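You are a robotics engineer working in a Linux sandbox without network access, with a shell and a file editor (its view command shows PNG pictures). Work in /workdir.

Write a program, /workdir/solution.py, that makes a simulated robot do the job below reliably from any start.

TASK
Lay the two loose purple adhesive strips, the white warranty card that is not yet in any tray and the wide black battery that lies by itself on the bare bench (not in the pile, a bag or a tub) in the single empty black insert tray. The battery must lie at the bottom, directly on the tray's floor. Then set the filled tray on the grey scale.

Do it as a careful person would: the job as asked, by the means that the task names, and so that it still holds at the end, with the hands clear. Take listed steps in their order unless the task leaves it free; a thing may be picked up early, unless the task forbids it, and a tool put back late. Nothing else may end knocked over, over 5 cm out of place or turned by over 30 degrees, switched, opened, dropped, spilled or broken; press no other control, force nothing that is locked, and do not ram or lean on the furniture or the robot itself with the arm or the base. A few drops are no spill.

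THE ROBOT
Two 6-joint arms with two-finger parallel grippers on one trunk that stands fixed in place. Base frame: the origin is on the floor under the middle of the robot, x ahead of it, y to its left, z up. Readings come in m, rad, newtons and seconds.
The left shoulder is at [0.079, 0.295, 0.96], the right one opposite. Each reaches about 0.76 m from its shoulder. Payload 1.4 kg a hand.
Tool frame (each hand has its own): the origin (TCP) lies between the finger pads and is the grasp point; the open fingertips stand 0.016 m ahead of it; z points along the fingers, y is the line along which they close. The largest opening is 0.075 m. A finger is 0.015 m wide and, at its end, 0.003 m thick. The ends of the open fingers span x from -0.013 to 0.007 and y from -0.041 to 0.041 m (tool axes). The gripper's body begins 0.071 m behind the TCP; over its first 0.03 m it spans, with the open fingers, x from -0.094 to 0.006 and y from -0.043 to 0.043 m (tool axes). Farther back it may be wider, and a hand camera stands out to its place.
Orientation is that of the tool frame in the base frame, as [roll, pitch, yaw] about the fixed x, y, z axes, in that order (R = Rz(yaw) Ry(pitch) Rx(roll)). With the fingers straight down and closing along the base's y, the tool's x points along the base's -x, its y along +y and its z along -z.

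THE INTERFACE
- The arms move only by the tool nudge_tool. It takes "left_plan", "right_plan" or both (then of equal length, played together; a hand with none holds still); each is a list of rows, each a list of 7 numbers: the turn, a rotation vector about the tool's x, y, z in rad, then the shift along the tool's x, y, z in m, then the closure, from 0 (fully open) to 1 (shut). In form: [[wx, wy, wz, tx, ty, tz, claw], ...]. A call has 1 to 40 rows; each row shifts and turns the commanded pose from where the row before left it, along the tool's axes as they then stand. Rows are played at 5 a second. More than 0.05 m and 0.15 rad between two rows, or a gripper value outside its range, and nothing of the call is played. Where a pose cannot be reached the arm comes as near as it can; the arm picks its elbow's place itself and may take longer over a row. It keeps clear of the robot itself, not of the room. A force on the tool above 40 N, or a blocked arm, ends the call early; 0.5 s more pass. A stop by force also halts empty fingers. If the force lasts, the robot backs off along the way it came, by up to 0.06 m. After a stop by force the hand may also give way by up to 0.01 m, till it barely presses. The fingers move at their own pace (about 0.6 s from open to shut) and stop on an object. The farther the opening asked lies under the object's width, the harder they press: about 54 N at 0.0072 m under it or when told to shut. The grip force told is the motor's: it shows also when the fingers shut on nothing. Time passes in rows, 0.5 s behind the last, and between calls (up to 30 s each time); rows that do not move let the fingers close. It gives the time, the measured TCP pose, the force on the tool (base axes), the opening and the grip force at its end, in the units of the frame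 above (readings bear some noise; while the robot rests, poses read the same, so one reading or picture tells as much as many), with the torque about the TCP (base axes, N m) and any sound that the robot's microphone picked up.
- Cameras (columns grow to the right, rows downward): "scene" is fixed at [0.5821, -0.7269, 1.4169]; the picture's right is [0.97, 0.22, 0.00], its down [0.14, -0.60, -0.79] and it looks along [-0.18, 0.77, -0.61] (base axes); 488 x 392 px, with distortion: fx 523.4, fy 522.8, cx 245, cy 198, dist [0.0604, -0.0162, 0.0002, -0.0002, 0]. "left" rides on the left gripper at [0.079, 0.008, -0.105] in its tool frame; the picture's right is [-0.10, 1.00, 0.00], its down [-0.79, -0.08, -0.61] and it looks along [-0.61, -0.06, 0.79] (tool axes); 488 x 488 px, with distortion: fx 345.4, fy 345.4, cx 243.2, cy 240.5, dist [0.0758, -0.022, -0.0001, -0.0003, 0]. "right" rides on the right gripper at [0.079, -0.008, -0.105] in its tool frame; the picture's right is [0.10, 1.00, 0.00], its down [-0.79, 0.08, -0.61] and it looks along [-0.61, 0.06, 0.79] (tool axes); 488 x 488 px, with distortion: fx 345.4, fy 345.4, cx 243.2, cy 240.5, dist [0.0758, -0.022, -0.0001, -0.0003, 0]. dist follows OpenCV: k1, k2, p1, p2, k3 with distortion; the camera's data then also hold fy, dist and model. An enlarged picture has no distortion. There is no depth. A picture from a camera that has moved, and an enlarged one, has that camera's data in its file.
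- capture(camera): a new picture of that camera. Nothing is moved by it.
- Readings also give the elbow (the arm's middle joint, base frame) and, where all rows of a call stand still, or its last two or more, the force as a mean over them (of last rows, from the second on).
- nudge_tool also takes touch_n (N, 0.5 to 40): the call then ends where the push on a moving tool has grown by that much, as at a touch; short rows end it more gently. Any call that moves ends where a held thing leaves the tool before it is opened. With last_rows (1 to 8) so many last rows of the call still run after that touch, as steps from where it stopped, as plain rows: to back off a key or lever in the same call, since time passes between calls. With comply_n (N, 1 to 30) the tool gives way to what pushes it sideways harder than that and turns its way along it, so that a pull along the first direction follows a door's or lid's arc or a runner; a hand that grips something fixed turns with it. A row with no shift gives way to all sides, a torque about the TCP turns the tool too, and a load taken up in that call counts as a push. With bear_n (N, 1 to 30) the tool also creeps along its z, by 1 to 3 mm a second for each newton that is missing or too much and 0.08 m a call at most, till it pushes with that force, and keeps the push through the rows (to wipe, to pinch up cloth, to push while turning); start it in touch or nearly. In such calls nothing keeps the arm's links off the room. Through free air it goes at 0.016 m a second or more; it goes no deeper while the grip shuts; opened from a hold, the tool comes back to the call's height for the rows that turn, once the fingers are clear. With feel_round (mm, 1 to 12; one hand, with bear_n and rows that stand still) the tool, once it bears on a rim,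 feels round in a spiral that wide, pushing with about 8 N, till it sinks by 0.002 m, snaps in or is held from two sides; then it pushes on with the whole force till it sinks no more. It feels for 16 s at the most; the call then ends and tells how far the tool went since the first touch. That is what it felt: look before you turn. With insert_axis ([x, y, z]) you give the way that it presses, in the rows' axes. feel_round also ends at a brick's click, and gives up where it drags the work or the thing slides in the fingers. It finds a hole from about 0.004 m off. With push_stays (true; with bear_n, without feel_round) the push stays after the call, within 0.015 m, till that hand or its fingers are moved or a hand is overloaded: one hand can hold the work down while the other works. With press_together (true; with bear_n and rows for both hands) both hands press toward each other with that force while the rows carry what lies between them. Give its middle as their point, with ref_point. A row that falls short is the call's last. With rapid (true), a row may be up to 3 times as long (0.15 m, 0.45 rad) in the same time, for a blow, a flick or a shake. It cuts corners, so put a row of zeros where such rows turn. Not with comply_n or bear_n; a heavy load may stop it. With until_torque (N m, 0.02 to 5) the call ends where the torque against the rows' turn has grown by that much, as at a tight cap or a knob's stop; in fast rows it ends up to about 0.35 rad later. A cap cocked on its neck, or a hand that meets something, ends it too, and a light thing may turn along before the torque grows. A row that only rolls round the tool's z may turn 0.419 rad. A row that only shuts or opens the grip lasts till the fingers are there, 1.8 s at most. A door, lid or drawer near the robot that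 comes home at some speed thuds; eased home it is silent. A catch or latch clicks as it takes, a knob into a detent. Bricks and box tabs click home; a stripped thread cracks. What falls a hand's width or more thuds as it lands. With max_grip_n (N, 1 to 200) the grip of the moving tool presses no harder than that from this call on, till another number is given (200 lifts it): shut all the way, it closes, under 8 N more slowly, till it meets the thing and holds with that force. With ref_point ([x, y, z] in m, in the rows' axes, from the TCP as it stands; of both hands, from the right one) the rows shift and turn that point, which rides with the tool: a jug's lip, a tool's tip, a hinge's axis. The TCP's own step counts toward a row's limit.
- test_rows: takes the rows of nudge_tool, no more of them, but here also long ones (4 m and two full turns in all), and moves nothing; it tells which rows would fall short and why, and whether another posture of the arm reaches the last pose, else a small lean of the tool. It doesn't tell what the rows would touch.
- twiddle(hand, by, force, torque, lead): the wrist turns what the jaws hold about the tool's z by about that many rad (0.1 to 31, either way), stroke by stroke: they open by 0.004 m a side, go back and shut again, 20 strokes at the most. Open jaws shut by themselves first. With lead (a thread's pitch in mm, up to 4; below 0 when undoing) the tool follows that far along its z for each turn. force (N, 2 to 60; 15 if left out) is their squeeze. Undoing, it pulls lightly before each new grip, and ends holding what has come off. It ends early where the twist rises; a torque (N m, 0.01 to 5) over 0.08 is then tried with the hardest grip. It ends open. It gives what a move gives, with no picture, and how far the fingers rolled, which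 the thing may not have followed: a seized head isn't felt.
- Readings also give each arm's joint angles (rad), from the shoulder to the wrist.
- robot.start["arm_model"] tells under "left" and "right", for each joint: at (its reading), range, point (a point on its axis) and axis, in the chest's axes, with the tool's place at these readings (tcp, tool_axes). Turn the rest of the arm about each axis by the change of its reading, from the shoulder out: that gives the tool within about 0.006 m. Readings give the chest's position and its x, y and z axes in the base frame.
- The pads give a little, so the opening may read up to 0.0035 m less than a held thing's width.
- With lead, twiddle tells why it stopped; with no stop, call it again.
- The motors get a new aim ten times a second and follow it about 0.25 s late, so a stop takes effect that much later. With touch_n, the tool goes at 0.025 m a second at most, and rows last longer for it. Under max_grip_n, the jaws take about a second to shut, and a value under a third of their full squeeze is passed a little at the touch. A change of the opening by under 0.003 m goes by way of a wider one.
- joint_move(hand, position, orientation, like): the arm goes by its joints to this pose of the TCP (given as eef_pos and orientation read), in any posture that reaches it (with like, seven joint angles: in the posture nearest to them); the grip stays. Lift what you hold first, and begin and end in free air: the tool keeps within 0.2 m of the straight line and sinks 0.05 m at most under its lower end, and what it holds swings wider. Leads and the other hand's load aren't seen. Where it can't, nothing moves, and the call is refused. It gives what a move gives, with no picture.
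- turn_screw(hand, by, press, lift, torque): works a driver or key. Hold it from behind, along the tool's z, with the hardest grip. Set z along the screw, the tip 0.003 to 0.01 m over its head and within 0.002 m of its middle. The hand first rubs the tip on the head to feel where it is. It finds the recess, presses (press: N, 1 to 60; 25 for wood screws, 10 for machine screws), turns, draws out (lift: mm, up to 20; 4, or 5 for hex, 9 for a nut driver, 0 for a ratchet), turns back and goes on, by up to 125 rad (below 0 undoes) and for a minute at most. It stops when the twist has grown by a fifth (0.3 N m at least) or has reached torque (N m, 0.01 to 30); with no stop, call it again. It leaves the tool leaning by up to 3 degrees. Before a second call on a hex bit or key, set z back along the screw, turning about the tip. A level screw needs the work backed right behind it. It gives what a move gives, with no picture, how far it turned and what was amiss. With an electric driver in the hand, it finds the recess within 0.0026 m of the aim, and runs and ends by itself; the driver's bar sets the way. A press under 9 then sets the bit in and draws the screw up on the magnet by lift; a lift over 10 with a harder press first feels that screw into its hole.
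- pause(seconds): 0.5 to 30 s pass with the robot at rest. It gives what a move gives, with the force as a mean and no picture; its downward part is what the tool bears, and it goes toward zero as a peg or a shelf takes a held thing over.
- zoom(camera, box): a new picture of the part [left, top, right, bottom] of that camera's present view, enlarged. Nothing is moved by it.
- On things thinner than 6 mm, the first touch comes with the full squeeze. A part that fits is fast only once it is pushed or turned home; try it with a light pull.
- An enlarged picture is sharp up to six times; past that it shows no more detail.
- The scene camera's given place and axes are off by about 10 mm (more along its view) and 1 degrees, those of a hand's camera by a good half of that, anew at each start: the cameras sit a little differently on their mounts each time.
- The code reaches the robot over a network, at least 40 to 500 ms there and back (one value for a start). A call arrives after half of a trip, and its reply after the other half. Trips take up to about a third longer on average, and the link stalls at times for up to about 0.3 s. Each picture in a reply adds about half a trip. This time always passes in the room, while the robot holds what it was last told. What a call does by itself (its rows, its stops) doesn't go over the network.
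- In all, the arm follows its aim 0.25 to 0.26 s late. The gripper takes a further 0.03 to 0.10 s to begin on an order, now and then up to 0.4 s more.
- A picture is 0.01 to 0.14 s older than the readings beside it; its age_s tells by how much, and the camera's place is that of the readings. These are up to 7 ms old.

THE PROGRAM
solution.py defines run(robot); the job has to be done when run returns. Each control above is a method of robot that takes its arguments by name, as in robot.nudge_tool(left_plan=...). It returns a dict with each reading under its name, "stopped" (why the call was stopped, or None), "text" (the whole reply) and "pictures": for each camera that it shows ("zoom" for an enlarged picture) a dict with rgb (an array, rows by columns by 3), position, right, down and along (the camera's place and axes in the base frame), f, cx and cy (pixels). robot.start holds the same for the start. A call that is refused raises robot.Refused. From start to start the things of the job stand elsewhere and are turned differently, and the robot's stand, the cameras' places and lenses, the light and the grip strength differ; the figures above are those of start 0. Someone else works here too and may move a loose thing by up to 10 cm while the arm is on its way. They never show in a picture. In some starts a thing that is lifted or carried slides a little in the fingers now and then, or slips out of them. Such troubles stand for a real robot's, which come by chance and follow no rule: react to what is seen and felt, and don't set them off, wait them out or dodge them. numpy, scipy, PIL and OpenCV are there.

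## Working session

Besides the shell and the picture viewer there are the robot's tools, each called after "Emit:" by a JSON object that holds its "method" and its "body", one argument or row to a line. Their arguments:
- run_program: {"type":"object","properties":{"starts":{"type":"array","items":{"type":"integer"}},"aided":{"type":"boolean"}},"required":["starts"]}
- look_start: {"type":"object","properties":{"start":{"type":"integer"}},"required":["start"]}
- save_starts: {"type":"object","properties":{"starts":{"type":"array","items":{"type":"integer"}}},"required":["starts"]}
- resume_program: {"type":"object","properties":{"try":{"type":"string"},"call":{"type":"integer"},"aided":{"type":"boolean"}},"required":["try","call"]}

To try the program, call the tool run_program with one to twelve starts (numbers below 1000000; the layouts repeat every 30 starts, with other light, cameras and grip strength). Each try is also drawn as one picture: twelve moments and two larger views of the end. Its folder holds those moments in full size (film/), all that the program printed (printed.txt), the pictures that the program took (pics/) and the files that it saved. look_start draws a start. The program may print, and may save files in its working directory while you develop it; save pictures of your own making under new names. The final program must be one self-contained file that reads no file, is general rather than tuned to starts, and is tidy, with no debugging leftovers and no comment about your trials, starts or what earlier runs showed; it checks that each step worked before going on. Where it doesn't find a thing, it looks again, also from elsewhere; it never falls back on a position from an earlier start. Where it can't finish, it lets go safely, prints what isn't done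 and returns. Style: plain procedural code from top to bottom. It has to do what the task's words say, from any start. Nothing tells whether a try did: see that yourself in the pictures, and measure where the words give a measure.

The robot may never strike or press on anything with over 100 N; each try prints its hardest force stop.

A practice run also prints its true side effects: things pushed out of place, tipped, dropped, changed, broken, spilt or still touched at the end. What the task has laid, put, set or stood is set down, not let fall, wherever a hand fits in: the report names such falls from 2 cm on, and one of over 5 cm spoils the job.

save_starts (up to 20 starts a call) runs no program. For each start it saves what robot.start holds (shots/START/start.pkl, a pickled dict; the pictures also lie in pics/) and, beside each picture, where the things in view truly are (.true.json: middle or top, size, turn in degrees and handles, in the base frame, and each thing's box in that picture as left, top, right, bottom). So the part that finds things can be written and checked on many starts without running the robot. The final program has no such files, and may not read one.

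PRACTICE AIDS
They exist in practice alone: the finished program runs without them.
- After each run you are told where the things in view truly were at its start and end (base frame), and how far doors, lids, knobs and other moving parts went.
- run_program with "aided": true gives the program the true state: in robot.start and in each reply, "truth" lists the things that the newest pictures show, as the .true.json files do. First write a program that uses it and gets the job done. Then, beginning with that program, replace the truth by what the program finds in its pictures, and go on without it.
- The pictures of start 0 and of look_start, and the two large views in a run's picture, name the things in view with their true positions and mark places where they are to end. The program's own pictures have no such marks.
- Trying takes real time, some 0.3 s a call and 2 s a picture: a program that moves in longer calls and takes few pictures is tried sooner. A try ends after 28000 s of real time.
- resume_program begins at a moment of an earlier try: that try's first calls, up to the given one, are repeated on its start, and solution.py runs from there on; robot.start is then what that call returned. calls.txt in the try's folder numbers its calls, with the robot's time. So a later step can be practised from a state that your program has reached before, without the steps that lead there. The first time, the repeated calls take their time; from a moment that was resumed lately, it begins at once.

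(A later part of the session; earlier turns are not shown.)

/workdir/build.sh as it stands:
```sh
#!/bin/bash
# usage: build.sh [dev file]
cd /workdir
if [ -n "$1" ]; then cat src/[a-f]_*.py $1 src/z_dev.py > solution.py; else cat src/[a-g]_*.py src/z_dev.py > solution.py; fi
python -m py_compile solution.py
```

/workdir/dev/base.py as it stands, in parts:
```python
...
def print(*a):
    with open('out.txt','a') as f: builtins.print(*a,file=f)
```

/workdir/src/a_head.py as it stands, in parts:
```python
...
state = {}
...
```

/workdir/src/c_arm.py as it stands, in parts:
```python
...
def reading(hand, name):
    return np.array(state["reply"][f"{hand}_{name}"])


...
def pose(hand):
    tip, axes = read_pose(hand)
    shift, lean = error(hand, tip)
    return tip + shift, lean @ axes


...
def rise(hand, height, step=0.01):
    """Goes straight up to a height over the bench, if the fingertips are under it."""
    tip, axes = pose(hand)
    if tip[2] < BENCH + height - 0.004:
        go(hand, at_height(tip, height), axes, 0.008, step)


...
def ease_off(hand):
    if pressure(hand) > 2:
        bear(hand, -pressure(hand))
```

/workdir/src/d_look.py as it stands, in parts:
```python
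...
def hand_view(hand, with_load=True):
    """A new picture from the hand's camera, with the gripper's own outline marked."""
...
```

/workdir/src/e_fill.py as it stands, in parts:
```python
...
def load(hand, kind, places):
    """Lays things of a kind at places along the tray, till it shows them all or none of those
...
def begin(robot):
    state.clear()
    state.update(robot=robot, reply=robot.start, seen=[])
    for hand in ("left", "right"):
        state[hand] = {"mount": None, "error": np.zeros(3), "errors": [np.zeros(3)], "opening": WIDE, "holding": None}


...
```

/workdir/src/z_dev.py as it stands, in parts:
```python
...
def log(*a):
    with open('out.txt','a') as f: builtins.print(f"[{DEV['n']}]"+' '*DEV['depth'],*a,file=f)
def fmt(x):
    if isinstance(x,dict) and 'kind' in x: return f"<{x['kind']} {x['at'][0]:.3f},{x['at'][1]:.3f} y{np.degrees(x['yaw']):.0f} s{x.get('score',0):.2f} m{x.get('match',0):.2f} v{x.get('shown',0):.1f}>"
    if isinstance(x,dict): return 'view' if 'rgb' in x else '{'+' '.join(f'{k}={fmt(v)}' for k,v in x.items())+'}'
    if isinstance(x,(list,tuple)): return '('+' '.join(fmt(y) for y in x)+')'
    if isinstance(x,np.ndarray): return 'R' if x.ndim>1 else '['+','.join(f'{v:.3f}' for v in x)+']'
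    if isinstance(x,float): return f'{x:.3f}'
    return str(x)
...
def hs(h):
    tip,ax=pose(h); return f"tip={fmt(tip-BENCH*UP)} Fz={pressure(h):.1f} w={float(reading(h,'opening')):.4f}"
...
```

```bash
cd /workdir && cat src/e_fill.py src/f_weigh.py src/g_run.py src/z_dev.py
```

```text
# ---------------------------------------------------------------- filling the tray

def grasp_line(thing):
    """The heading, up to a half turn, at which the fingers close across a thing."""
    return thing["yaw"] + (np.pi / 2 if thing["kind"] == "strip" else 0)


def toward(heading, line):
    """The direction of a line that is nearer to heading."""
    return heading + wrapped(line - heading, np.pi)


def headings_at(hand, thing, tilt):
    first = toward(bearing(hand, thing["at"]), grasp_line(thing))
    return [heading for heading in (first, first + np.pi) if reachable(hand, thing["at"], heading, tilt)]


def tilt_for(hand, thing, tray):
    """A lean of the fingers with which the hand reaches both a thing and the tray: as slight
    as may be, but so that the arm is not stretched straight."""
    tilts = [tilt for tilt in np.radians(np.arange(4, 45, 2))
             if headings_at(hand, thing, tilt) and headings_at(hand, tray, tilt)]
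    return tilts[:3][-1] if tilts else None


def sight_again(hand, thing):
    """The same thing as the hand's camera sees it now, or None if it is no longer there."""
    remember(thing)
    near = [other for other in look(hand, [thing])[1] if same(thing, other)]
    return min(near, key=lambda other: np.linalg.norm(other["at"] - thing["at"]), default=None)


def take_hold(hand, kind, corners):
    """Notes what the hand holds, and the room that this takes up in front of its camera."""
    tip, axes = pose(hand)
    state[hand].update(holding=kind, bulk=(corners - tip) @ axes)


def grips(hand, narrowest, widest):
    return narrowest < reading(hand, "opening") < widest and reading(hand, "grasp_force") > 15


def let_go(hand, opening, height=0.045):
    grip(hand, opening, 0.003)
    state[hand]["holding"] = None
    rise(hand, height)


def pick(hand, thing, tilt, force):
    """Stands the fingertips on the bench either side of a thing, closes them on its edges
    and lifts it. A sheet bows up between them. Tells whether it has left the bench."""
    kind = thing["kind"]
    heading = headings_at(hand, thing, tilt)[0]
    grip(hand, WIDE)
    height = 0.036
    for _ in range(5):
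        go(hand, at_height(thing["at"], height), attitude(heading, tilt), height / 6)
        seen = sight_again(hand, thing)
        if seen is None:
            return False
        shift = np.linalg.norm(seen["at"] - thing["at"]) + 0.05 * abs(wrapped(grasp_line(seen) - heading, np.pi))
        thing, heading = seen, toward(heading, grasp_line(seen))
        if height < 0.02 and shift < 0.006:
            break
        if shift < 0.015:
            height = 0.014
    else:
        return False
    axes = attitude(heading, tilt)
    if not go(hand, at_height(thing["at"], 0.003), axes, 0.003, 0.008):
        return False
    press_evenly(hand, force, heading)
    grip(hand, PINCH[kind], 0.006 if kind == "battery" else 0.003)
    ease_off(hand)
    half_width = float(reading(hand, "opening")) / 2
    take_hold(hand, kind, box({"at": pose(hand)[0], "yaw": heading}, HELD[kind][0], half_width, 0, HELD[kind][1]))
    go(hand, at_height(thing["at"], CARRY), axes, 0.008, 0.01)
    if grips(hand, 0.051, 0.059) if kind == "battery" else not left_behind(hand, thing):
        forget(thing)
        return True
    go(hand, at_height(thing["at"], 0.008), axes, 0.004, 0.01)
    let_go(hand, WIDE)
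    return False


def left_behind(hand, thing):
    """Whether a sheet still lies flat under the lifted fingers."""
    view = hand_view(hand, False)
    fitted = fit(view, pose(hand)[0], [thing])[1][0]
    return fitted["match"] * fitted["shown"] > 0.6 and np.linalg.norm(fitted["at"] - thing["at"]) < 0.015


def line_up(hand, tilt, ahead):
    """Brings a full hand low over the tray, by way of a place from which its near end shows.
    Gives the spot under it and the heading there."""
    for _ in range(5):
        headings = headings_at(hand, state["tray"], tilt)
        if not headings:
            raise Unfinished("the tray is out of reach")
        last, heading = state["tray"], headings[0]
        go(hand, at_height(last["at"] - 0.04 * along(heading), CARRY), attitude(heading, tilt), 0.005)
        state["tray"] = sight_again(hand, last) or last
        if state["tray"] is last:
            find_tray(hand)
        elif np.linalg.norm(state["tray"]["at"] - last["at"]) < 0.015:
            break
    else:
        raise Unfinished("the hand cannot be lined up with the tray")
    heading = toward(heading, state["tray"]["yaw"])
    spot = state["tray"]["at"] + ahead * along(heading)
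    go(hand, at_height(spot, CARRY), attitude(heading, tilt), 0.005)
    seen = sight_again(hand, state["tray"]) or state["tray"]
    across = along(heading + np.pi / 2)
    return spot + across * np.clip((seen["at"] - spot) @ across, -0.008, 0.008), heading


def lay(hand, tilt, ahead):
    """Sets the battery on the tray's floor, or lets a sheet go just over what lies there,
    so that the fingertips drag nothing."""
    kind = state[hand]["holding"]
    spot, heading = line_up(hand, tilt, ahead)
    if kind != "battery" or grips(hand, 0.051, 0.059):
        go(hand, at_height(spot, 0.02), attitude(heading, tilt), 0.002, 0.008)
        go(hand, at_height(spot, 0.005 if kind == "battery" else 0.0115), attitude(heading, tilt), 0.0025, 0.005)
        if kind == "battery":
            touch_down(hand, 4)
    let_go(hand, RELEASE[kind])


def find_tray(hand):
    view, tray = find(hand, "tray")
    if tray is None:
        raise Unfinished("the tray is not to be seen")
    state["tray"] = tray
    return view


def count_inside(hand, thing):
    """How many things like this one show on the tray's floor. Strips go by their purple area."""
    view = find_tray(hand)
    tray = state["tray"]
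    if thing["kind"] == "strip":
        purple = share(view, "purple", grid(tray["at"] + 0.006 * UP, tray["yaw"], *np.divide(FLOOR, 2), 0.001))[0]
        return int(purple > 0.05) + int(purple > 0.135)
    seen = recognise(view, tray, thing)
    corners = local(tray, box(seen, *np.divide(SHAPE[thing["kind"]][:2], 2), 0, 0))
    return int(seen["score"] > 0.42 and (np.abs(corners[:, :2]) < np.divide(FLOOR, 2) + 0.004).all())


def load(hand, kind, places):
    """Lays things of a kind at places along the tray, till it shows them all or none of those
    taken up is left on the bench."""
    inside = taken = 0
    for attempt in range(4 + 3 * len(places)):
        view, thing = find(hand, kind)
        if thing is None and taken >= len(places):
            return
        if thing is None:
            raise Unfinished(f"no loose {kind} is to be seen")
        length, width, height = SHAPE[kind][:3]
        rim = 0.003 if kind == "card" else -0.003
        thing = dict(thing, print=fine_print(view, thing, length / 2 + rim, width / 2 + rim, height))
        tilt = tilt_for(hand, thing, state["tray"])
        if tilt is None:
            raise Unfinished(f"the {kind} is out of reach")
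        if pick(hand, thing, tilt, 6 if attempt - taken < 2 else 9):
            taken += 1
            lay(hand, tilt, places[inside])
            inside = count_inside(hand, thing)
            if inside >= len(places):
                return
    raise Unfinished(f"the {kind} does not stay in the hand")


def park(hand):
    rise(hand, 0.1, 0.03)
    side = 1 if hand == "left" else -1
    go(hand, at_height([0.28, 0.4 * side], 0.2), attitude(0, 0.1), 0.03, 0.04)


def begin(robot):
    state.clear()
    state.update(robot=robot, reply=robot.start, seen=[])
    for hand in ("left", "right"):
        state[hand] = {"mount": None, "error": np.zeros(3), "errors": [np.zeros(3)], "opening": WIDE, "holding": None}


def fill():
    park("right")
    get_ready("left")
    find_tray("left")
    for kind, places in (("battery", [0]), ("card", [0]), ("strip", [-0.017, 0.017])):
        load("left", kind, places)
    park("left")




# ---------------------------------------------------------------- carrying the tray

def tub_points(view, centre):
    """Points at the carried tray's height that the coloured tubs may take up."""
    points = grid(at_height(centre, 0.045), 0, 0.24, 0.24, 0.004)
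    vivid = sample(view["vivid"] * view["free"], project(view, points)) > 0.5
    solid = cv2.morphologyEx(vivid.astype(np.uint8), cv2.MORPH_OPEN, np.ones((2, 2))) > 0
    return points[solid & (outside(state["tray"], points) > 0)]


def wall(centre, heading, side):
    """The middle of an end wall of the tray, which then lies across the heading."""
    return centre + side * WALL * along(heading + np.pi / 2)


def berths(scale, tubs, headings):
    """Places and headings for the tray on the scale, each with its cost: near the middle,
    and clear of the tare button and the tubs."""
    shifts = [np.zeros(3)] + [size * along(k * np.pi / 6) for size in (0.01, 0.02, 0.03) for k in range(12)]
    for heading in headings:
        for shift in shifts:
            tray = {"kind": "tray", "at": scale["at"] + shift, "yaw": heading + np.pi / 2}
            room = min(outside(tray, placed(scale, BUTTON)), outside(tray, tubs).min(initial=1)) - 0.01
            if room > 0.004:
                yield (np.linalg.norm(shift) + 2.5 * max(0.018 - room, 0)) * 100, tray["at"], heading


def plan_carry(hand, tray, scale, tubs):
    """Chooses the wall to hold, the fingers' lean and heading there, and the tray's berth."""
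    first = toward(bearing(hand, tray["at"]), tray["yaw"] + np.pi / 2)
    ends = list(berths(scale, tubs, bearing(hand, scale["at"]) + np.radians(np.arange(-100, 101, 8))))
    for spare in (0.08, 0):
        grasps = [(side, heading, tilt) for side in (1, -1) for heading in (first, first + np.pi)
                  for tilt in np.radians(np.arange(10, 41, 5))
                  if reachable(hand, wall(tray["at"], heading, side), heading, tilt - spare)]
        options = [(cost + 2 * tilt + 0.4 * abs(wrapped(last - heading)), side, heading, tilt, goal, last)
                   for cost, goal, last in ends for side, heading, tilt in grasps]
        for _, side, heading, tilt, goal, last in sorted(options, key=lambda option: option[0]):
            if reachable(hand, wall(goal, last, side) + 0.018 * UP, last, tilt - spare):
                return side, heading, tilt, goal, last
    raise Unfinished("the hand cannot reach both the tray and the scale")


def take_tray(hand, side, heading, tilt):
    """Straddles an end wall of the tray, pinches it and lifts. Gives the heading there, or
    None if the hand does not hold the tray."""
    grip(hand, STRADDLE)
    tray, height = state["tray"], 0.05
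    for _ in range(5):
        go(hand, at_height(wall(tray["at"], heading, side), height), attitude(heading, tilt), height / 8)
        seen = sight_again(hand, tray)
        if seen is None:
            return None
        shift = np.linalg.norm(seen["at"] - tray["at"])
        tray, heading = seen, toward(heading, seen["yaw"] + np.pi / 2)
        if height < 0.03 and shift < 0.006:
            break
        if shift < 0.015:
            height = 0.026
    else:
        return None
    spot = wall(tray["at"], heading, side)
    if not go(hand, at_height(spot, 0.005), attitude(heading, tilt), 0.002, 0.006):
        return None
    touch_down(hand, 3)
    grip(hand, 0, 0.006)
    take_hold(hand, "tray", box(tray, 0.097, 0.053, 0, 0.014))
    forget(tray)
    state["tray"] = tray
    go(hand, at_height(spot, LIFT), attitude(heading, tilt), 0.003, 0.006)
    return heading if grips(hand, 0.002, 0.014) else None


def move_tray(hand, side, tilt, centre, heading):
    """Carries the tray level to a place and heading, in short stages. Tells whether it is still held."""
    tip, axes = pose(hand)
    first = heading_of(hand, tip, axes)
    start = wall(tip, first, -side)
    swing = heading_of(hand, centre, attitude(heading, tilt)) - first
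    count = int(max(np.linalg.norm((centre - start)[:2]) / 0.06, abs(swing) / 0.4)) + 1
    for s in np.linspace(0, 1, count + 1)[1:]:
        state["tray"] = {"kind": "tray", "at": at_height(start + s * (centre - start), 0),
                         "yaw": first + s * swing + np.pi / 2}
        arrived = go(hand, at_height(wall(state["tray"]["at"], first + s * swing, side), LIFT),
                     attitude(first + s * swing, tilt), 0.004, 0.012)
        if not grips(hand, 0.002, 0.014):
            return False
        if not arrived:
            raise Unfinished("the way to the scale is blocked")
    return True


def turning_place(hand, start, goal, tubs):
    """A place on the way where the tray can turn without touching a tub."""
    place = (start + goal) / 2
    for _ in range(12):
        if np.linalg.norm((tubs - place)[:, :2], axis=1).min(initial=1) > 0.125:
            break
        place = place - 0.01 * along(bearing(hand, place))
    return place


def set_down(hand, height):
    """Lowers the tray till it rests and opens the fingers."""
    tip, axes = pose(hand)
    go(hand, at_height(tip, height + 0.006), axes, 0.002, 0.005)
    touch_down(hand, 3)
    let_go(hand, STRADDLE, height + 0.05)


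def try_berth(hand, scale, side, tilt, goal, heading):
    """Looks at the scale from where the hand will set the tray down, as the tray will hide it
    then. Gives the berth and the scale as they show from there."""
    for height in (0.1, 0.06):
        go(hand, at_height(wall(goal, heading, side), height), attitude(heading, tilt), 0.01, 0.03)
        seen = sight_again(hand, scale)
        if seen is None:
            return (None, None) if height == 0.1 else (goal, scale)
        goal, scale = goal + seen["at"] - scale["at"], seen
    return goal, scale


def stands_on(hand, scale, filled):
    """Whether the tray's contents show over the middle of the scale."""
    overlook(hand, scale["at"])
    view, things = look(hand, [scale], box(state["tray"], 0.1, 0.057, 0.018, 0.031))
    scale = next((thing for thing in things if thing["kind"] == "scale"), None)
    if scale is None:
        return False
    seen = recognise(dict(view, free=np.ones_like(view["free"])), scale, filled, 0.025)
    return seen["score"] > 0.35 and outside(scale, seen["at"]) < -0.025


def weigh(hand):
    get_ready(hand)
    for _ in range(5):
        tubs = tub_points(find_tray(hand), state["tray"]["at"])
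        view, scale = find(hand, "scale")
        if scale is None:
            raise Unfinished("the scale is not to be seen")
        tubs = np.vstack([tubs, tub_points(view, scale["at"])])
        side, heading, tilt, goal, last = plan_carry(hand, state["tray"], scale, tubs)
        goal, scale = try_berth(hand, scale, side, tilt, goal, last)
        if goal is None:
            continue
        error_at_berth = state[hand]["error"]
        view = find_tray(hand)
        filled = dict(state["tray"], print=fine_print(view, state["tray"], 0.06, 0.036, 0.007))
        heading = take_tray(hand, side, heading, tilt)
        if heading is not None:
            via = turning_place(hand, state["tray"]["at"], goal, tubs)
            if move_tray(hand, side, tilt, via, heading) and move_tray(hand, side, tilt, via, last):
                hand_view(hand)
                state[hand]["error"] = error_at_berth
                if move_tray(hand, side, tilt, via, last) and hand_view(hand) and move_tray(hand, side, tilt, goal, last):
                    hand_view(hand)
                    set_down(hand, SHAPE["scale"][2])
                    if stands_on(hand, scale, filled):
                        return
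        let_go(hand, STRADDLE)
    raise Unfinished("the tray does not stay in the hand")




def run(robot):
    begin(robot)
    fill()
    weigh("right")
    park("right")
# ================= development wrapper
import builtins, pickle, time, traceback
np.set_printoptions(precision=1, suppress=True, linewidth=200)
LOG=[]; DEV={'n':0,'truth':{}, 'depth':0}
NAME={'insert tray':'tray','check scale':'scale','wide battery':'battery','warranty card':'card','adhesive strip':'strip'}
def log(*a):
    with open('out.txt','a') as f: builtins.print(f"[{DEV['n']}]"+' '*DEV['depth'],*a,file=f)
def fmt(x):
    if isinstance(x,dict) and 'kind' in x: return f"<{x['kind']} {x['at'][0]:.3f},{x['at'][1]:.3f} y{np.degrees(x['yaw']):.0f} s{x.get('score',0):.2f} m{x.get('match',0):.2f} v{x.get('shown',0):.1f}>"
    if isinstance(x,dict): return 'view' if 'rgb' in x else '{'+' '.join(f'{k}={fmt(v)}' for k,v in x.items())+'}'
    if isinstance(x,(list,tuple)): return '('+' '.join(fmt(y) for y in x)+')'
    if isinstance(x,np.ndarray): return 'R' if x.ndim>1 else '['+','.join(f'{v:.3f}' for v in x)+']'
    if isinstance(x,float): return f'{x:.3f}'
    return str(x)
def truth_now():
    out=[]
    for t in DEV.get('last',[]):
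        k=NAME.get(t['name'])
        if k and k!='scale': out.append(f"{k[:4]}{t['centre']}"+(f" y{t['yaw']:.0f} t{t['tilt']}" if 'tilt' in t else f" top{t['top_z']}"))
    return ' '.join(out)
class Spy:
    def __init__(s,r):
        s.r=r; s.start=dict(r.start)
        if 'scene' not in s.start.get('pictures',{}): s.start['pictures']=r.capture(camera='scene')['pictures']
    def __getattr__(s,name):
        def call(**kw):
            out=getattr(s.r,name)(**kw); DEV['n']+=1
            if out.get('truth'): DEV['last']=out['truth']
            if out.get('stopped'): log('STOPPED',out['stopped'][:110])
            if name=='capture':
                h=kw['camera']; p=dict(out['pictures'][h]); p['rgb']=cv2.imencode('.png',p['rgb'])[1]
                LOG.append(dict(n=DEV['n'],cam=h,pic=p,state={k:v for k,v in state['reply'].items() if k not in('pictures','text','truth','arm_model')},truth=out.get('truth'),hand={k:(list(v) if k=='errors' else v) for k,v in state.get(h,{}).items()},seen=list(state['seen']),tray=state.get('tray')))
            return out
        return call
def hs(h):
    tip,ax=pose(h); return f"tip={fmt(tip-BENCH*UP)} Fz={pressure(h):.1f} w={float(reading(h,'opening')):.4f}"
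def trace(name,before=False,after=None):
    if name not in globals(): return
    f=globals()[name]
    def g(*a,**k):
        if before: log('>',name,fmt(a)); DEV['depth']+=1
        try: r=f(*a,**k)
        finally:
            if before: DEV['depth']-=1
        extra=after(a,r) if after else ''
        if extra is not None: log('<',name,'' if before else fmt([x for x in a if not isinstance(x,(dict,list))]),'=',fmt(r),extra)
        return r
    globals()[name]=g
for n in('find',): trace(n,True)
for n in('pick','lay','load','take_tray','move_tray','set_down','weigh','push_in'): trace(n,True,lambda a,r:'\n        TRUTH '+truth_now())
trace('look',after=lambda a,r:f"lean={np.degrees(state[a[0]]['error'][:2])} sag={state[a[0]]['error'][2]*1000:.1f} h={(pose(a[0])[0][2]-BENCH)*1000:.0f}")
trace('go',after=lambda a,r:None if r else 'MISS '+hs(a[0]))
for n in('press_evenly','touch_down','grips','left_behind'): trace(n,after=lambda a,r:hs(a[0]))
trace('learn_mount',after=lambda a,r:fmt(state[a[0]]['mount']))
for n in('plan_carry','contains','tilt_for','turning_place'): trace(n)
for n in('count_inside','try_berth','stands_on'): trace(n)
trace('recognise',after=lambda a,r:fmt(local(a[1],r['at'])))
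_run=run
def run(robot):
    t0=time.process_time()
    try: _run(Spy(robot))
    except Exception: log(traceback.format_exc()[-900:]); builtins.print('EXC')
    finally: log('END cpu',round(time.process_time()-t0),truth_now()); pickle.dump(LOG,open('log.pkl','wb'))
```

```bash
cd /workdir && ls runs | tail -15; ls dev; cat dev/x7.py; cat runs/028_start10/out.txt | cut -c1-260 | head -60; cat tools/sum.py tools/log.sh tools/mix.py
```

```text
026_start11
026_start27
026_start4
026_start7
026_start8
026_start9
027_start10
027_start13
027_start14
027_start15
027_start16
027_start4
027_start7
027_start8
028_start10
aid.py
base.py
e1.py
e2.py
e3.py
e4.py
src_v1
vis0.py
x1.py
x2.py
x3.py
x4.py
x5.py
x6.py
x7.py


def run(robot):
    begin(robot)
    L=pickle.load(open('/workdir/runs/027_start10/log.pkl','rb')); l=[x for x in L if x['n']==148][0]
    h='left'
    state[h].update(l['hand']); state[h]['holding']=None; state['seen']=l['seen']
    def show():
        hand_view(h); t=min([t for t in DEV['last'] if t['name']=='adhesive strip'],key=lambda t:np.linalg.norm(np.array(t['centre'])-pose(h)[0]))
        log('RES',hs(h),fmt(reading(h,'moment')),t['centre'],t['own_corners'],t['top_z'])
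    show()
    for w in (0.06,0.054,0.051,0.048,0.045):
        grip(h,w,0.003); show()
    ease_off(h); show()
    rise(h,0.035); show()
[1] RES tip=[0.535,0.108,0.000] Fz=6.7 w=0.0747 [0.070,0.140,0.000] [0.534, 0.11, 0.76] [[0.503, 0.104, 0.76], [0.522, 0.081, 0.76], [0.565, 0.116, 0.76], [0.546, 0.139, 0.76]] 0.76
[3] RES tip=[0.535,0.109,0.000] Fz=6.9 w=0.0597 [0.030,0.050,0.030] [0.534, 0.11, 0.76] [[0.503, 0.104, 0.76], [0.522, 0.081, 0.76], [0.565, 0.116, 0.76], [0.546, 0.139, 0.76]] 0.76
[5] RES tip=[0.534,0.108,0.000] Fz=6.4 w=0.0542 [0.000,0.150,0.000] [0.535, 0.107, 0.77] [[0.505, 0.102, 0.779], [0.524, 0.079, 0.78], [0.565, 0.112, 0.76], [0.546, 0.135, 0.76]] 0.78
[7] RES tip=[0.535,0.108,0.000] Fz=6.0 w=0.0513 [-0.040,-0.060,-0.010] [0.534, 0.106, 0.765] [[0.507, 0.104, 0.778], [0.526, 0.081, 0.779], [0.565, 0.112, 0.76], [0.545, 0.135, 0.76]] 0.779
[9] RES tip=[0.535,0.109,0.000] Fz=6.0 w=0.0476 [-0.030,-0.020,0.030] [0.533, 0.106, 0.765] [[0.508, 0.105, 0.779], [0.527, 0.082, 0.78], [0.563, 0.111, 0.76], [0.544, 0.134, 0.76]] 0.78
[11] RES tip=[0.535,0.108,0.000] Fz=6.5 w=0.0448 [-0.020,0.000,-0.040] [0.533, 0.106, 0.769] [[0.509, 0.105, 0.787], [0.528, 0.082, 0.787], [0.562, 0.11, 0.76], [0.543, 0.133, 0.76]] 0.787
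[13] RES tip=[0.535,0.108,0.001] Fz=1.9 w=0.0445 [-0.050,-0.050,-0.020] [0.533, 0.106, 0.769] [[0.509, 0.105, 0.787], [0.529, 0.082, 0.787], [0.562, 0.11, 0.76], [0.543, 0.133, 0.76]] 0.787
[16] RES tip=[0.535,0.108,0.037] Fz=-1.7 w=0.0445 [-0.040,0.010,0.020] [0.526, 0.111, 0.783] [[0.505, 0.113, 0.807], [0.524, 0.09, 0.807], [0.548, 0.109, 0.76], [0.529, 0.132, 0.76]] 0.807
[16] END cpu 0 batt[0.359, 0.079, 0.764] y-44 t0 stri[0.526, 0.111, 0.783] top0.807 card[0.358, 0.078, 0.766] top0.767 tray[0.36, 0.078, 0.767] y-45 t0
import sys,re,pickle,numpy as np,glob,os
# one line a run: counts, stops, true moves
for run in sys.argv[1:]:
    run=os.path.basename(run); txt=open(f'/workdir/runs/{run}/out.txt').read()
    ev=[]
    for line in txt.split('\n'):
        m=re.match(r'\[(\d+)\] *(.*)',line)
        if not m: 
            if 'Unfinished' in line and 'raise' not in line or 'Error' in line: ev.append('!!'+line[-60:])
            continue
        n,r=m.groups()
        if r.startswith('> pick'): ev.append(re.search(r'<(\w)',r).group(1).upper()+n)
        elif r.startswith('< pick = False'): ev.append('miss')
        elif r.startswith('< recognise'): ev.append('r'+re.search(r' s([-\d.]+)',r).group(1)[1:])
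        elif r.startswith('< count_inside'): ev.append('in'+re.search(r'= (\d)',r).group(1))
        elif r.startswith('STOPPED'): ev.append('L' if 'held thing' in r else 'STOP'+n)
        elif 'MISS' in r: ev.append('MISS'+n)
        elif r.startswith('< grips') and '= False' in r: ev.append('LOST'+n)
        elif r.startswith('> take_tray'): ev.append('T'+n)
        elif r.startswith('< find = (None'): ev.append('none'+n)
        elif r.startswith('> push_in') or r.startswith('> tidy'): ev.append('PUSH'+n)
        elif r.startswith('< stands_on'): ev.append('on'+r.split('= ')[1][0])
        elif r.startswith('END'): ev.append('end'+n)
    L=pickle.load(open(f'/workdir/runs/{run}/log.pkl','rb')); last={}; out=[]; tilts=[]
    for l in L:
        hold=l['hand'].get('holding')
        for t in l['truth'] or []:
            k=t['name']
            if k not in('insert tray','check scale','wide battery','warranty card') or t['centre'][1]>0.5: continue
            c=np.array(t['centre'])
            if k=='insert tray' and hold=='tray': tilts.append(f"{t['tilt']}/{(t['foot_top_z'][0]-.76)*1000:.0f}")
            if hold and (k.endswith(hold) or hold=='tray' and k!='check scale'): last.pop(k,None); continue
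            if k in last and np.linalg.norm(c-last[k][1])>0.006 and l['cam']!='scene': out.append(f"{k.split()[-1]} {last[k][0]}->{l['n']} {((c-last[k][1])*1000).round().astype(int).tolist()}".replace(', ',','))
            last[k]=(l['n'],c)
    print(run[4:],' '.join(ev),'| tilt',' '.join(tilts),'|','; '.join(out))
#!/bin/bash
# compact log: log.sh RUN from to
awk -v a=${2:-0} -v b=${3:-9999} '{ if (match($0,/^\[[0-9]+\]/)) n=substr($0,2,RLENGTH-2)+0; if (n>=a && n<=b) print }' /workdir/runs/$1/out.txt | grep -v '^ *[~^]\+ *$' | grep -v '^  File\|^    [a-z]\|^$' | sed -e 's/(view //; s/(left[^)]*) = //; s/(right[^)]*) = //; s/ top0\.[0-9]*//g; s/0\.\([0-9][0-9][0-9]\)/.\1/g; s/, /,/g; s/  */ /g' | cut -c1-${4:-200}
import sys,pickle,cv2,numpy as np
sys.path.insert(0,'/workdir/tools'); from sheet import sheet
sc=float(sys.argv[1]); ims=[]
for a in sys.argv[2:]:
    run,ns=a.split(':'); L={l['n']:l for l in pickle.load(open(f'/workdir/runs/{run}/log.pkl','rb'))}
    for n in ns.split(','):
        l=L[int(n)]; im=cv2.resize(cv2.imdecode(l['pic']['rgb'],1),None,fx=sc,fy=sc,interpolation=cv2.INTER_AREA); cv2.putText(im,f"{run[3:]} {n}",(4,14),0,0.5,(255,255,0),1); ims.append(im)
sheet(ims,min(len(ims),int(1500/(488*sc))),'/workdir/view/m.png')
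```

```bash
cd /workdir && tools/log.sh runs/027_start10 120 175 240
```

```text
awk: fatal: cannot open file `/workdir/runs/runs/027_start10/out.txt' for reading: No such file or directory
```

```bash
cd /workdir && tools/log.sh 027_start10 120 175 260; python - <<'E'
import pickle
L=pickle.load(open('/workdir/runs/028_start10/log.pkl','rb')); print([l['n'] for l in L])
L=pickle.load(open('/workdir/runs/027_start10/log.pkl','rb')); print([l['n'] for l in L])
E
```

```text
[120] < lay = None 
 TRUTH batt[.359,.079,.764] y-44 t0 stri[.534,0.11,0.76] stri[.346,.089,.767] card[.358,.078,.766] tray[0.36,.078,.767] y-45 t0
[120] > find (left tray)
[123] < look (<tray .361,.074 y136 s1.06 m0.91 v0.8> <strip .535,.107 y42 s0.93 m0.94 v0.4>)) lean=[ 2.5 -0. ] sag=3.2 h=160
[123] < find = <tray .361,.074 y136 s1.06 m0.91 v0.8>) 
[123] < count_inside 1 
[123] > find (left strip)
[125] < look (<strip .540,.109 y40 s0.99 m0.89 v1.0> <tray .365,.076 y135 s0.77 m0.90 v0.3>)) lean=[ 2.5 -1. ] sag=1.3 h=154
[125] < find = <strip .540,.109 y40 s0.99 m0.89 v1.0>) 
[125] < tilt_for .314 
[125] > pick (left <strip .540,.109 y40 s0.99 m0.89 v1.0> .314 6)
[128] < look (<strip .537,.107 y39 s0.99 m0.95 v1.0>)) lean=[ 2.7 -0.2] sag=0.1 h=35
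[134] < look (<strip .537,.107 y39 s0.99 m0.98 v1.0>)) lean=[3. 0.1] sag=-0.5 h=12
[143] < press_evenly None tip=[.535,.109,.000] Fz=6.4 w=.0749
[148] < left_behind False tip=[.536,.108,.034] Fz=-2.7 w=.0449
[148] < pick = True 
 TRUTH batt[.359,.079,.764] y-44 t0 stri[.541,.089,.767] stri[.346,.089,.767] card[.358,.078,.766] tray[0.36,.078,.767] y-45 t0
[148] > lay (left .314 .017)
[151] < look (<tray .361,.072 y135 s1.06 m1.00 v0.7>)) lean=[ 3.1 -0.1] sag=0.6 h=38
[153] < look (<tray .361,.072 y135 s1.06 m1.00 v0.3>)) lean=[3.1 0.2] sag=0.2 h=38
[162] < lay = None 
 TRUTH batt[.359,.079,.764] y-44 t0 stri[.541,.089,.767] stri[.346,.089,.767] card[.358,.078,.766] tray[0.36,.078,.767] y-45 t0
[162] > find (left tray)
[165] < look (<tray .362,.073 y136 s1.06 m0.78 v1.0>)) lean=[ 2.6 -0.3] sag=2.8 h=158
[165] < find = <tray .362,.073 y136 s1.06 m0.78 v1.0>) 
[165] < count_inside 1 
[165] > find (left strip)
[167] < look (<tray .364,.073 y136 s1.02 m0.89 v0.6>)) lean=[ 2.4 -0.1] sag=5.2 h=161
[169] < look (<tray .364,.078 y135 s0.74 m0.89 v0.3>)) lean=[ 3. -0.8] sag=0.7 h=150
[171] < look ()) lean=[ 2.6 -0.1] sag=0.3 h=149
[173] < look (<tray .361,.073 y135 s1.01 m0.95 v0.4>)) lean=[ 2.5 -0.1] sag=2.4 h=152
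[1, 3, 5, 7, 9, 11, 13, 16]
[4, 6, 7, 9, 11, 13, 15, 17, 19, 22, 28, 39, 41, 54, 56, 59, 61, 74, 77, 80, 89, 91, 94, 100, 110, 112, 114, 123, 125, 128, 134, 148, 151, 153, 165, 167, 169, 171, 173, 174, 176, 178, 180, 182, 184, 186, 188, 190, 192, 194, 198, 200, 202, 204, 206, 208, 210, 213, 215, 228, 230, 235, 247]
```

```bash
cd /workdir && python tools/mix.py 0.75 027_start10:134,148,167,169 028_start10:5,9,11,16
```

```text
(no output)
```

View /workdir/view/m.png

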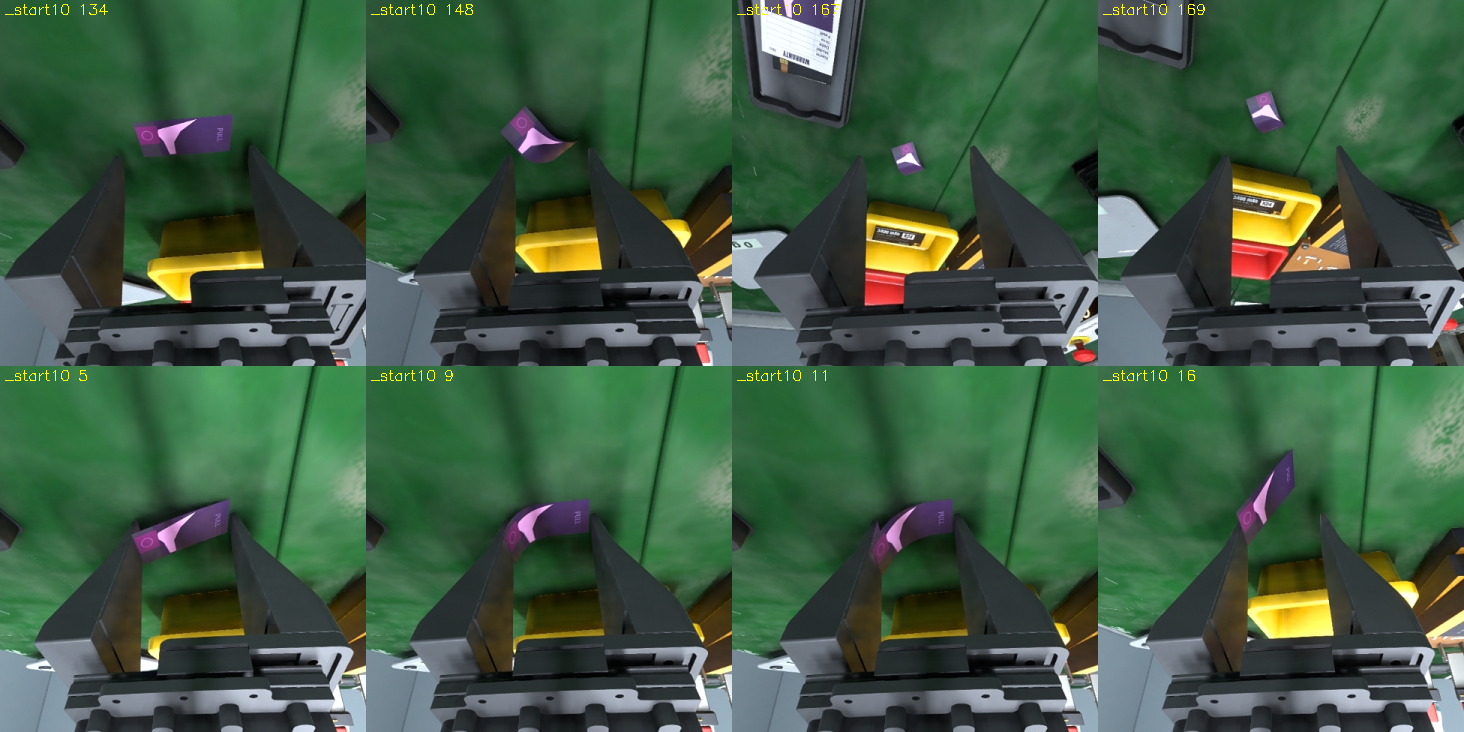

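```bash
cd /workdir && python tools/sum.py runs/02[4-7]_* 2>&1 | cut -c1-330; grep -n "strip" dev/e[1-4].py | head -20; head -c 1500 runs/027_start10/printed.txt; ls runs/027_start10
```

```text
start1 end14 | tilt  | battery 7->14 [162,-170,14]
start1 B10 C62 S107 S138 T181 end234 | tilt 1/33 0/32 1/32 1/32 | 
start12 B10 B17 C76 S132 L S168 T227 end278 | tilt 0/36 3/27 3/28 3/28 3/28 | battery 10->13 [70,4,0]
start2 B10 C65 L S107 S144 T187 end235 | tilt 2/31 2/32 3/26 3/26 | 
start27 B19 !!_path>.Unfinished: the hand cannot be lined up with the tray end56 | tilt  | 
start3 B19 C57 S102 S139 T179 end222 | tilt 1/24 2/24 2/25 2/25 | battery 90->100 [5,6,0]
start4 B10 C61 S114 S148 T195 end241 | tilt 1/27 4/19 5/17 5/17 | scale 218->228 [10,-5,0]
start11 B10 r.68 in1 C50 L r.81 in1 S91 in1 S126 in2 T183 end229 | tilt 2/31 4/33 4/32 | 
start27 B19 r.64 in1 C56 r.82 in1 S95 in1 S135 in2 T191 end246 | tilt 5/29 6/32 6/32 | 
start4 B10 r.72 in1 C41 r.50 in0 C89 r.79 in1 S118 in1 S156 in2 !!<run_path>.Unfinished: the scale is not to be seen end248 | tilt  | 
start7 B15 L LOST34 r.34 in0 B41 r.72 in1 C74 !!_path>.Unfinished: the hand cannot be lined up with the tray end122 | tilt  | 
start8 B10 r.69 in1 C40 r.74 in1 S76 in1 S109 in2 !!<run_path>.Unfinished: the scale is not to be seen end177 | tilt  | card 129->138 [5,5,0]
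start9 B10 r.78 in1 C46 r.72 in1 S79 in1 S118 in2 T179 end224 | tilt 1/39 2/37 1/32 | 
start10 B19 r.70 in1 C56 L r.75 in1 S91 in1 S125 in1 T210 r.65 onT end248 | tilt 0/41 2/35 2/35 | 
start13 B19 r.65 in1 C54 r.81 in1 S81 in0 S121 in1 S154 in1 T223 MISS231 MISS237 T248 r.52 onT end293 | tilt 3/28 4/29 4/30 | 
start14 B19 r.66 in1 C51 r.81 in1 S99 in1 S136 in2 T181 r.52 onT end230 | tilt 0/37 1/38 0/37 | 
start15 B19 r.70 in1 C55 r.64 in1 S96 in1 S131 in2 T190 r.27 onF !!<run_path>.Unfinished: the tray is not to be seen end252 | tilt 2/34 4/31 4/32 | 
start16 B10 r.75 in1 C49 r.80 in1 S91 L in1 S126 in2 T187 r.56 onT end239 | tilt 3/32 1/35 2/36 | card 111->124 [-6,4,0]
start4 B10 r.70 in1 C43 r.74 in1 S82 L in1 S115 in2 T166 r.57 onT end205 | tilt 2/38 2/37 2/37 | 
start7 B10 r.83 in1 C41 r.80 in1 S76 in1 S114 in2 T178 r.67 onT end219 | tilt 1/38 3/26 3/35 | 
start8 B10 r.78 in1 C43 r.74 in1 S91 in1 S125 L in2 T176 r.65 onT end222 | tilt 4/27 3/28 3/32 | battery 77->89 [6,5,0]
dev/e1.py:4:    st=sorted([np.array(t['centre']) for t in S['truth'] if t['name']=='adhesive strip'],key=lambda c:c[0])
dev/e2.py:26:    pinch(h,'adhesive strip',1,-90,0.075,9,0.044,0)
dev/e2.py:27:    pinch(h,'adhesive strip',1,-90,0.075,9,0.044,1.5)
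dev/e2.py:28:    pinch(h,'adhesive strip',1,-90,0.075,9,0.044,-1.5)
dev/e2.py:29:    pinch(h,'adhesive strip',0,-90,0.075,9,0.044,1.5)
dev/e2.py:30:    pinch(h,'adhesive strip',0,-90,0.075,9,0.044,-1.5)
dev/e4.py:5:        if t['name'] in('wide battery','insert tray','warranty card','adhesive strip'):
dev/e4.py:43:        ss=[t for t in S['r']['truth'] if t['name']=='adhesive strip' and t['top_z']<0.763] or [t for t in robot.start['truth'] if t['name']=='adhesive strip']
calls.txt
film
film.png
log.pkl
out.txt
pics
printed.txt
solution.py
```

```bash
cd /workdir && tools/log.sh 027_start13 81 195 220 | grep -v "< look\|> find\|< find" | head -40; python - <<'E'
import pickle
L=pickle.load(open('/workdir/runs/027_start13/log.pkl','rb')); print([l['n'] for l in L if 80<l['n']<225])
E
cat dev/e1.py | head -40; cat dev/e2.py
```

```text
[81] < tilt_for .140 
[81] > pick (left <strip .506,.137 y39 s1.03 m0.98 v1.0> .140 6)
[97] < press_evenly None tip=[.502,.134,-.000] Fz=6.1 w=.0748
[102] < left_behind False tip=[.504,.136,.036] Fz=-2.5 w=.0451
[102] < pick = True 
 TRUTH batt[.321,.117,.764] y-45 t0 stri[.524,.152,0.76] stri[.534,.117,0.76] card[.324,.112,.766] tray[.325,.113,.767] y-45 t0
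[102] > lay (left .140 -.017)
[116] < lay = None 
 TRUTH batt[.321,.117,.764] y-45 t0 stri[.524,.152,0.76] stri[.534,.117,0.76] card[.324,.112,.766] tray[.325,.113,.767] y-45 t0
[119] < count_inside 0 
[121] < tilt_for .244 
[121] > pick (left <strip .540,.108 y49 s0.83 m0.77 v1.0> .244 6)
[129] < press_evenly None tip=[.539,.108,.000] Fz=6.1 w=.0743
[134] < left_behind False tip=[.539,.109,.036] Fz=-1.3 w=.0448
[134] < pick = True 
 TRUTH batt[.321,.117,.764] y-45 t0 stri[.521,.154,0.76] stri[.533,.119,.802] card[.324,.112,.766] tray[.325,.113,.767] y-45 t0
[134] > lay (left .244 -.017)
[149] < lay = None 
 TRUTH batt[.321,.117,.764] y-45 t0 stri[.521,.154,0.76] stri[.312,.125,.767] card[.324,.112,.766] tray[.325,.113,.767] y-45 t0
[152] < count_inside 1 
[154] < tilt_for .140 
[154] > pick (left <strip .526,.148 y152 s1.05 m1.00 v1.0> .140 6)
[162] < press_evenly None tip=[.525,.156,.000] Fz=6.0 w=.0753
[167] < left_behind False tip=[.528,.155,.038] Fz=-1.9 w=.0453
[167] < pick = True 
 TRUTH batt[.321,.117,.764] y-45 t0 stri[.522,.154,.805] stri[.312,.125,.767] card[.324,.112,.766] tray[.325,.113,.767] y-45 t0
[167] > lay (left .140 .017)
[177] < lay = None 
 TRUTH batt[.321,.117,.764] y-45 t0 stri[.335,0.1,.767] stri[.313,.125,.767] card[.325,.113,.766] tray[.325,.113,.767] y-45 t0
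[180] < count_inside 1 
[81, 85, 91, 102, 104, 106, 119, 121, 124, 126, 134, 137, 139, 152, 154, 157, 159, 167, 169, 171, 180, 182, 184, 186, 187, 189, 191, 193, 195, 197, 199, 201, 203, 205, 207, 211, 213, 215, 217, 219, 221, 223]
def run(robot):
    begin(robot); S['truth']=robot.start['truth']; h='left'
    card=np.array(thing('warranty card')['centre']); tray=np.array(thing('insert tray')['centre']); bat=np.array(thing('wide battery')['centre'])
    st=sorted([np.array(t['centre']) for t in S['truth'] if t['name']=='adhesive strip'],key=lambda c:c[0])
    shot(h,tag='start')
    for k,(tp,hd,tl) in enumerate([(tray+[0.04,0.06,0.16],-45,0),(card+[-0.04,0,0.14],-20,10),(card+[0,0,0.07],-40,15),(card+[0,0,0.05],20,15),(st[0]+[0,0,0.06],-50,30),(st[1]+[-0.02,0.02,0.07],-41,35),(card+[-0.04,0,0.10],-70,10),(tray+[0.04,0.06,0.16],-45,0),(bat+[-0.03,0.03,0.1],-45,30),(tray+[0,0,0.06],-45,10)]):
        TR=toolR(hd,tl)
        swing(h,tp,TR); show(h,f'go{k}',tp,TR)
        hold(h,2); show(h,'  hold',tp,TR)
        if k in (2,4):
            for i in range(3):
                line(h,tp,TR); show(h,'  fix',tp,TR)
        shot(h,tag=f'go{k}')
        if k in(4,): scene_zoom(tp,0.15)
    for i in range(4):
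        nudge(h,[[0,0,0,0,0.002,0,0]]); show(h,'y+2',tp,TR)
    for i in range(4):
        nudge(h,[[0,0,0,0,-0.002,0,0]]); show(h,'y-2',tp,TR)
    for i in range(4):
        nudge(h,[[0,0,0,0,0,0.002,0]]); show(h,'z+2',tp,TR)
    for i in range(4):
        nudge(h,[[0,0,0,0,0,-0.002,0]]); show(h,'z-2',tp,TR)
    for c in (0.3,0.6,1.0):
        hold(h,3,c); show(h,'claw'); shot(h,tag='claw')
    scene_zoom(tp,0.15)
    dump()
def pinch(h,name,k,dhead,w0,force,w,roll=0,tilt=None,pics=False,**kw):
    def get(): return sorted([t for t in S['r']['truth'] if t['name']==name],key=lambda t:t['centre'][0])[k]
    def tr(tag):
        t=get(); o=np.array(t['own_corners']); print('     TRUTH',tag,t['centre'],'sides',np.round(1000*np.linalg.norm(o-np.roll(o,1,0),axis=1)),'z',o[:,2],t['top_z'],t['lies_open'])
    c,yaw=sheet_frame(get()); head=yaw+dhead
    tilt=min_tilt(h,c,head) if tilt is None else tilt
    TR=toolR(head,tilt); TR=rv(toolR(head)[:,0]*np.radians(roll))@TR
    print('PINCH',name,k,'dhead',dhead,'tilt',tilt,'w0',w0,'force',force,'w',w,'roll',roll,kw)
    swing(h,*reading_for(h,c+[0,0,0.03],TR),claw=claw_of(w0))
    true_tool(h,[t for t in S['r']['truth'] if t.get('top_z',0)<0.763],'low')
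    goto(h,c+[0,0,0.012],TR); goto(h,c+[0,0,0.003],TR); st(h,'  3',c,TR)
    press(h,force,c,TR,head)
    nudge(h,[[0]*6+[claw_of(x)] for x in np.linspace(w0,w,6)[1:]]+[[0]*6+[claw_of(w)]]); st(h,'  shut',c,TR)
    shove(h,*give(h,-force),n=3); st(h,'  ease',c,TR)
    goto(h,c+[0,0,0.035],TR,tol=0.01,step=0.01); tr('up')
    goto(h,c+[0,0,0.003],TR,step=0.01)
    hold(h,4,claw_of(0.072))
    goto(h,c+[0,0,0.04],TR,tol=0.01)
def run(robot):
    begin(robot); S['truth']=robot.start['truth']; h='left'
    card,cy=sheet_frame(thing('warranty card'))
    pics=[robot.start['pictures'][h]]
    swing(h,card+[-0.09,0,0.14],toolR(-20,10)); pics.append(shot(h))
    swing(h,card+[-0.06,0.03,0.1],toolR(-40,5)); pics.append(shot(h))
    calib_mount(h,pics); true_tool(h,S['truth'])
    pinch(h,'adhesive strip',1,-90,0.075,9,0.044,0)
    pinch(h,'adhesive strip',1,-90,0.075,9,0.044,1.5)
    pinch(h,'adhesive strip',1,-90,0.075,9,0.044,-1.5)
    pinch(h,'adhesive strip',0,-90,0.075,9,0.044,1.5)
    pinch(h,'adhesive strip',0,-90,0.075,9,0.044,-1.5)
    pinch(h,'warranty card',0,0,0.075,9,0.053,1.5)
    pinch(h,'warranty card',0,0,0.075,9,0.053,-1.5)
    dump()
```

```bash
cd /workdir && python tools/mix.py 0.75 027_start13:91,102,119,126,134,159,167,180
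```

```text
(no output)
```

View /workdir/view/m.png

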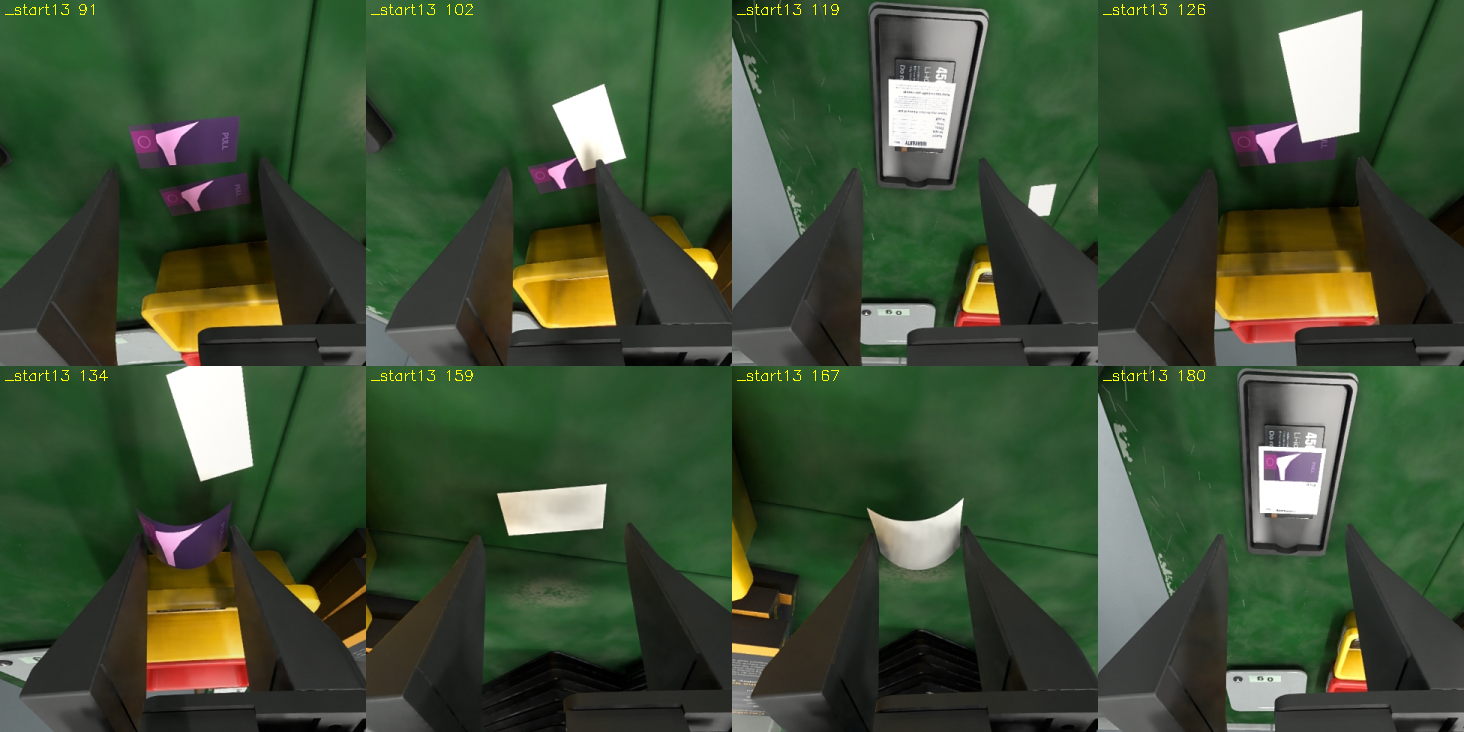

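```bash
cd /workdir && sed -n 90,104p runs/027_start13/calls.txt | cut -c1-220; cat > dev/x8.py <<'E'


def run(robot):
    begin(robot)
    L=pickle.load(open('/workdir/runs/027_start13/log.pkl','rb')); l=[x for x in L if x['n']==102][0]
    h='left'
    state[h].update(l['hand']); state[h]['holding']=None; state['seen']=l['seen']
    def show():
        hand_view(h); t=min([t for t in DEV['last'] if t['name']=='adhesive strip'],key=lambda t:np.linalg.norm(np.array(t['centre'])-pose(h)[0]))
        log('RES',hs(h),fmt(reading(h,'moment')),t['centre'],t['own_corners'],t['top_z'])
    show()
    ease_off(h); show()
    rise(h,0.035); show()
E
./build.sh dev/x8.py
```

```text
90 134.4 s nudge_tool
91 134.5 s capture
92 136.4 s nudge_tool
93 137.9 s nudge_tool
94 139.1 s nudge_tool
95 140.7 s nudge_tool
96 142.3 s nudge_tool
97 143.9 s nudge_tool
98 148.4 s nudge_tool
99 150.0 s nudge_tool
100 151.9 s nudge_tool
101 153.5 s nudge_tool
102 153.6 s capture
103 157.2 s nudge_tool
104 157.3 s capture
```

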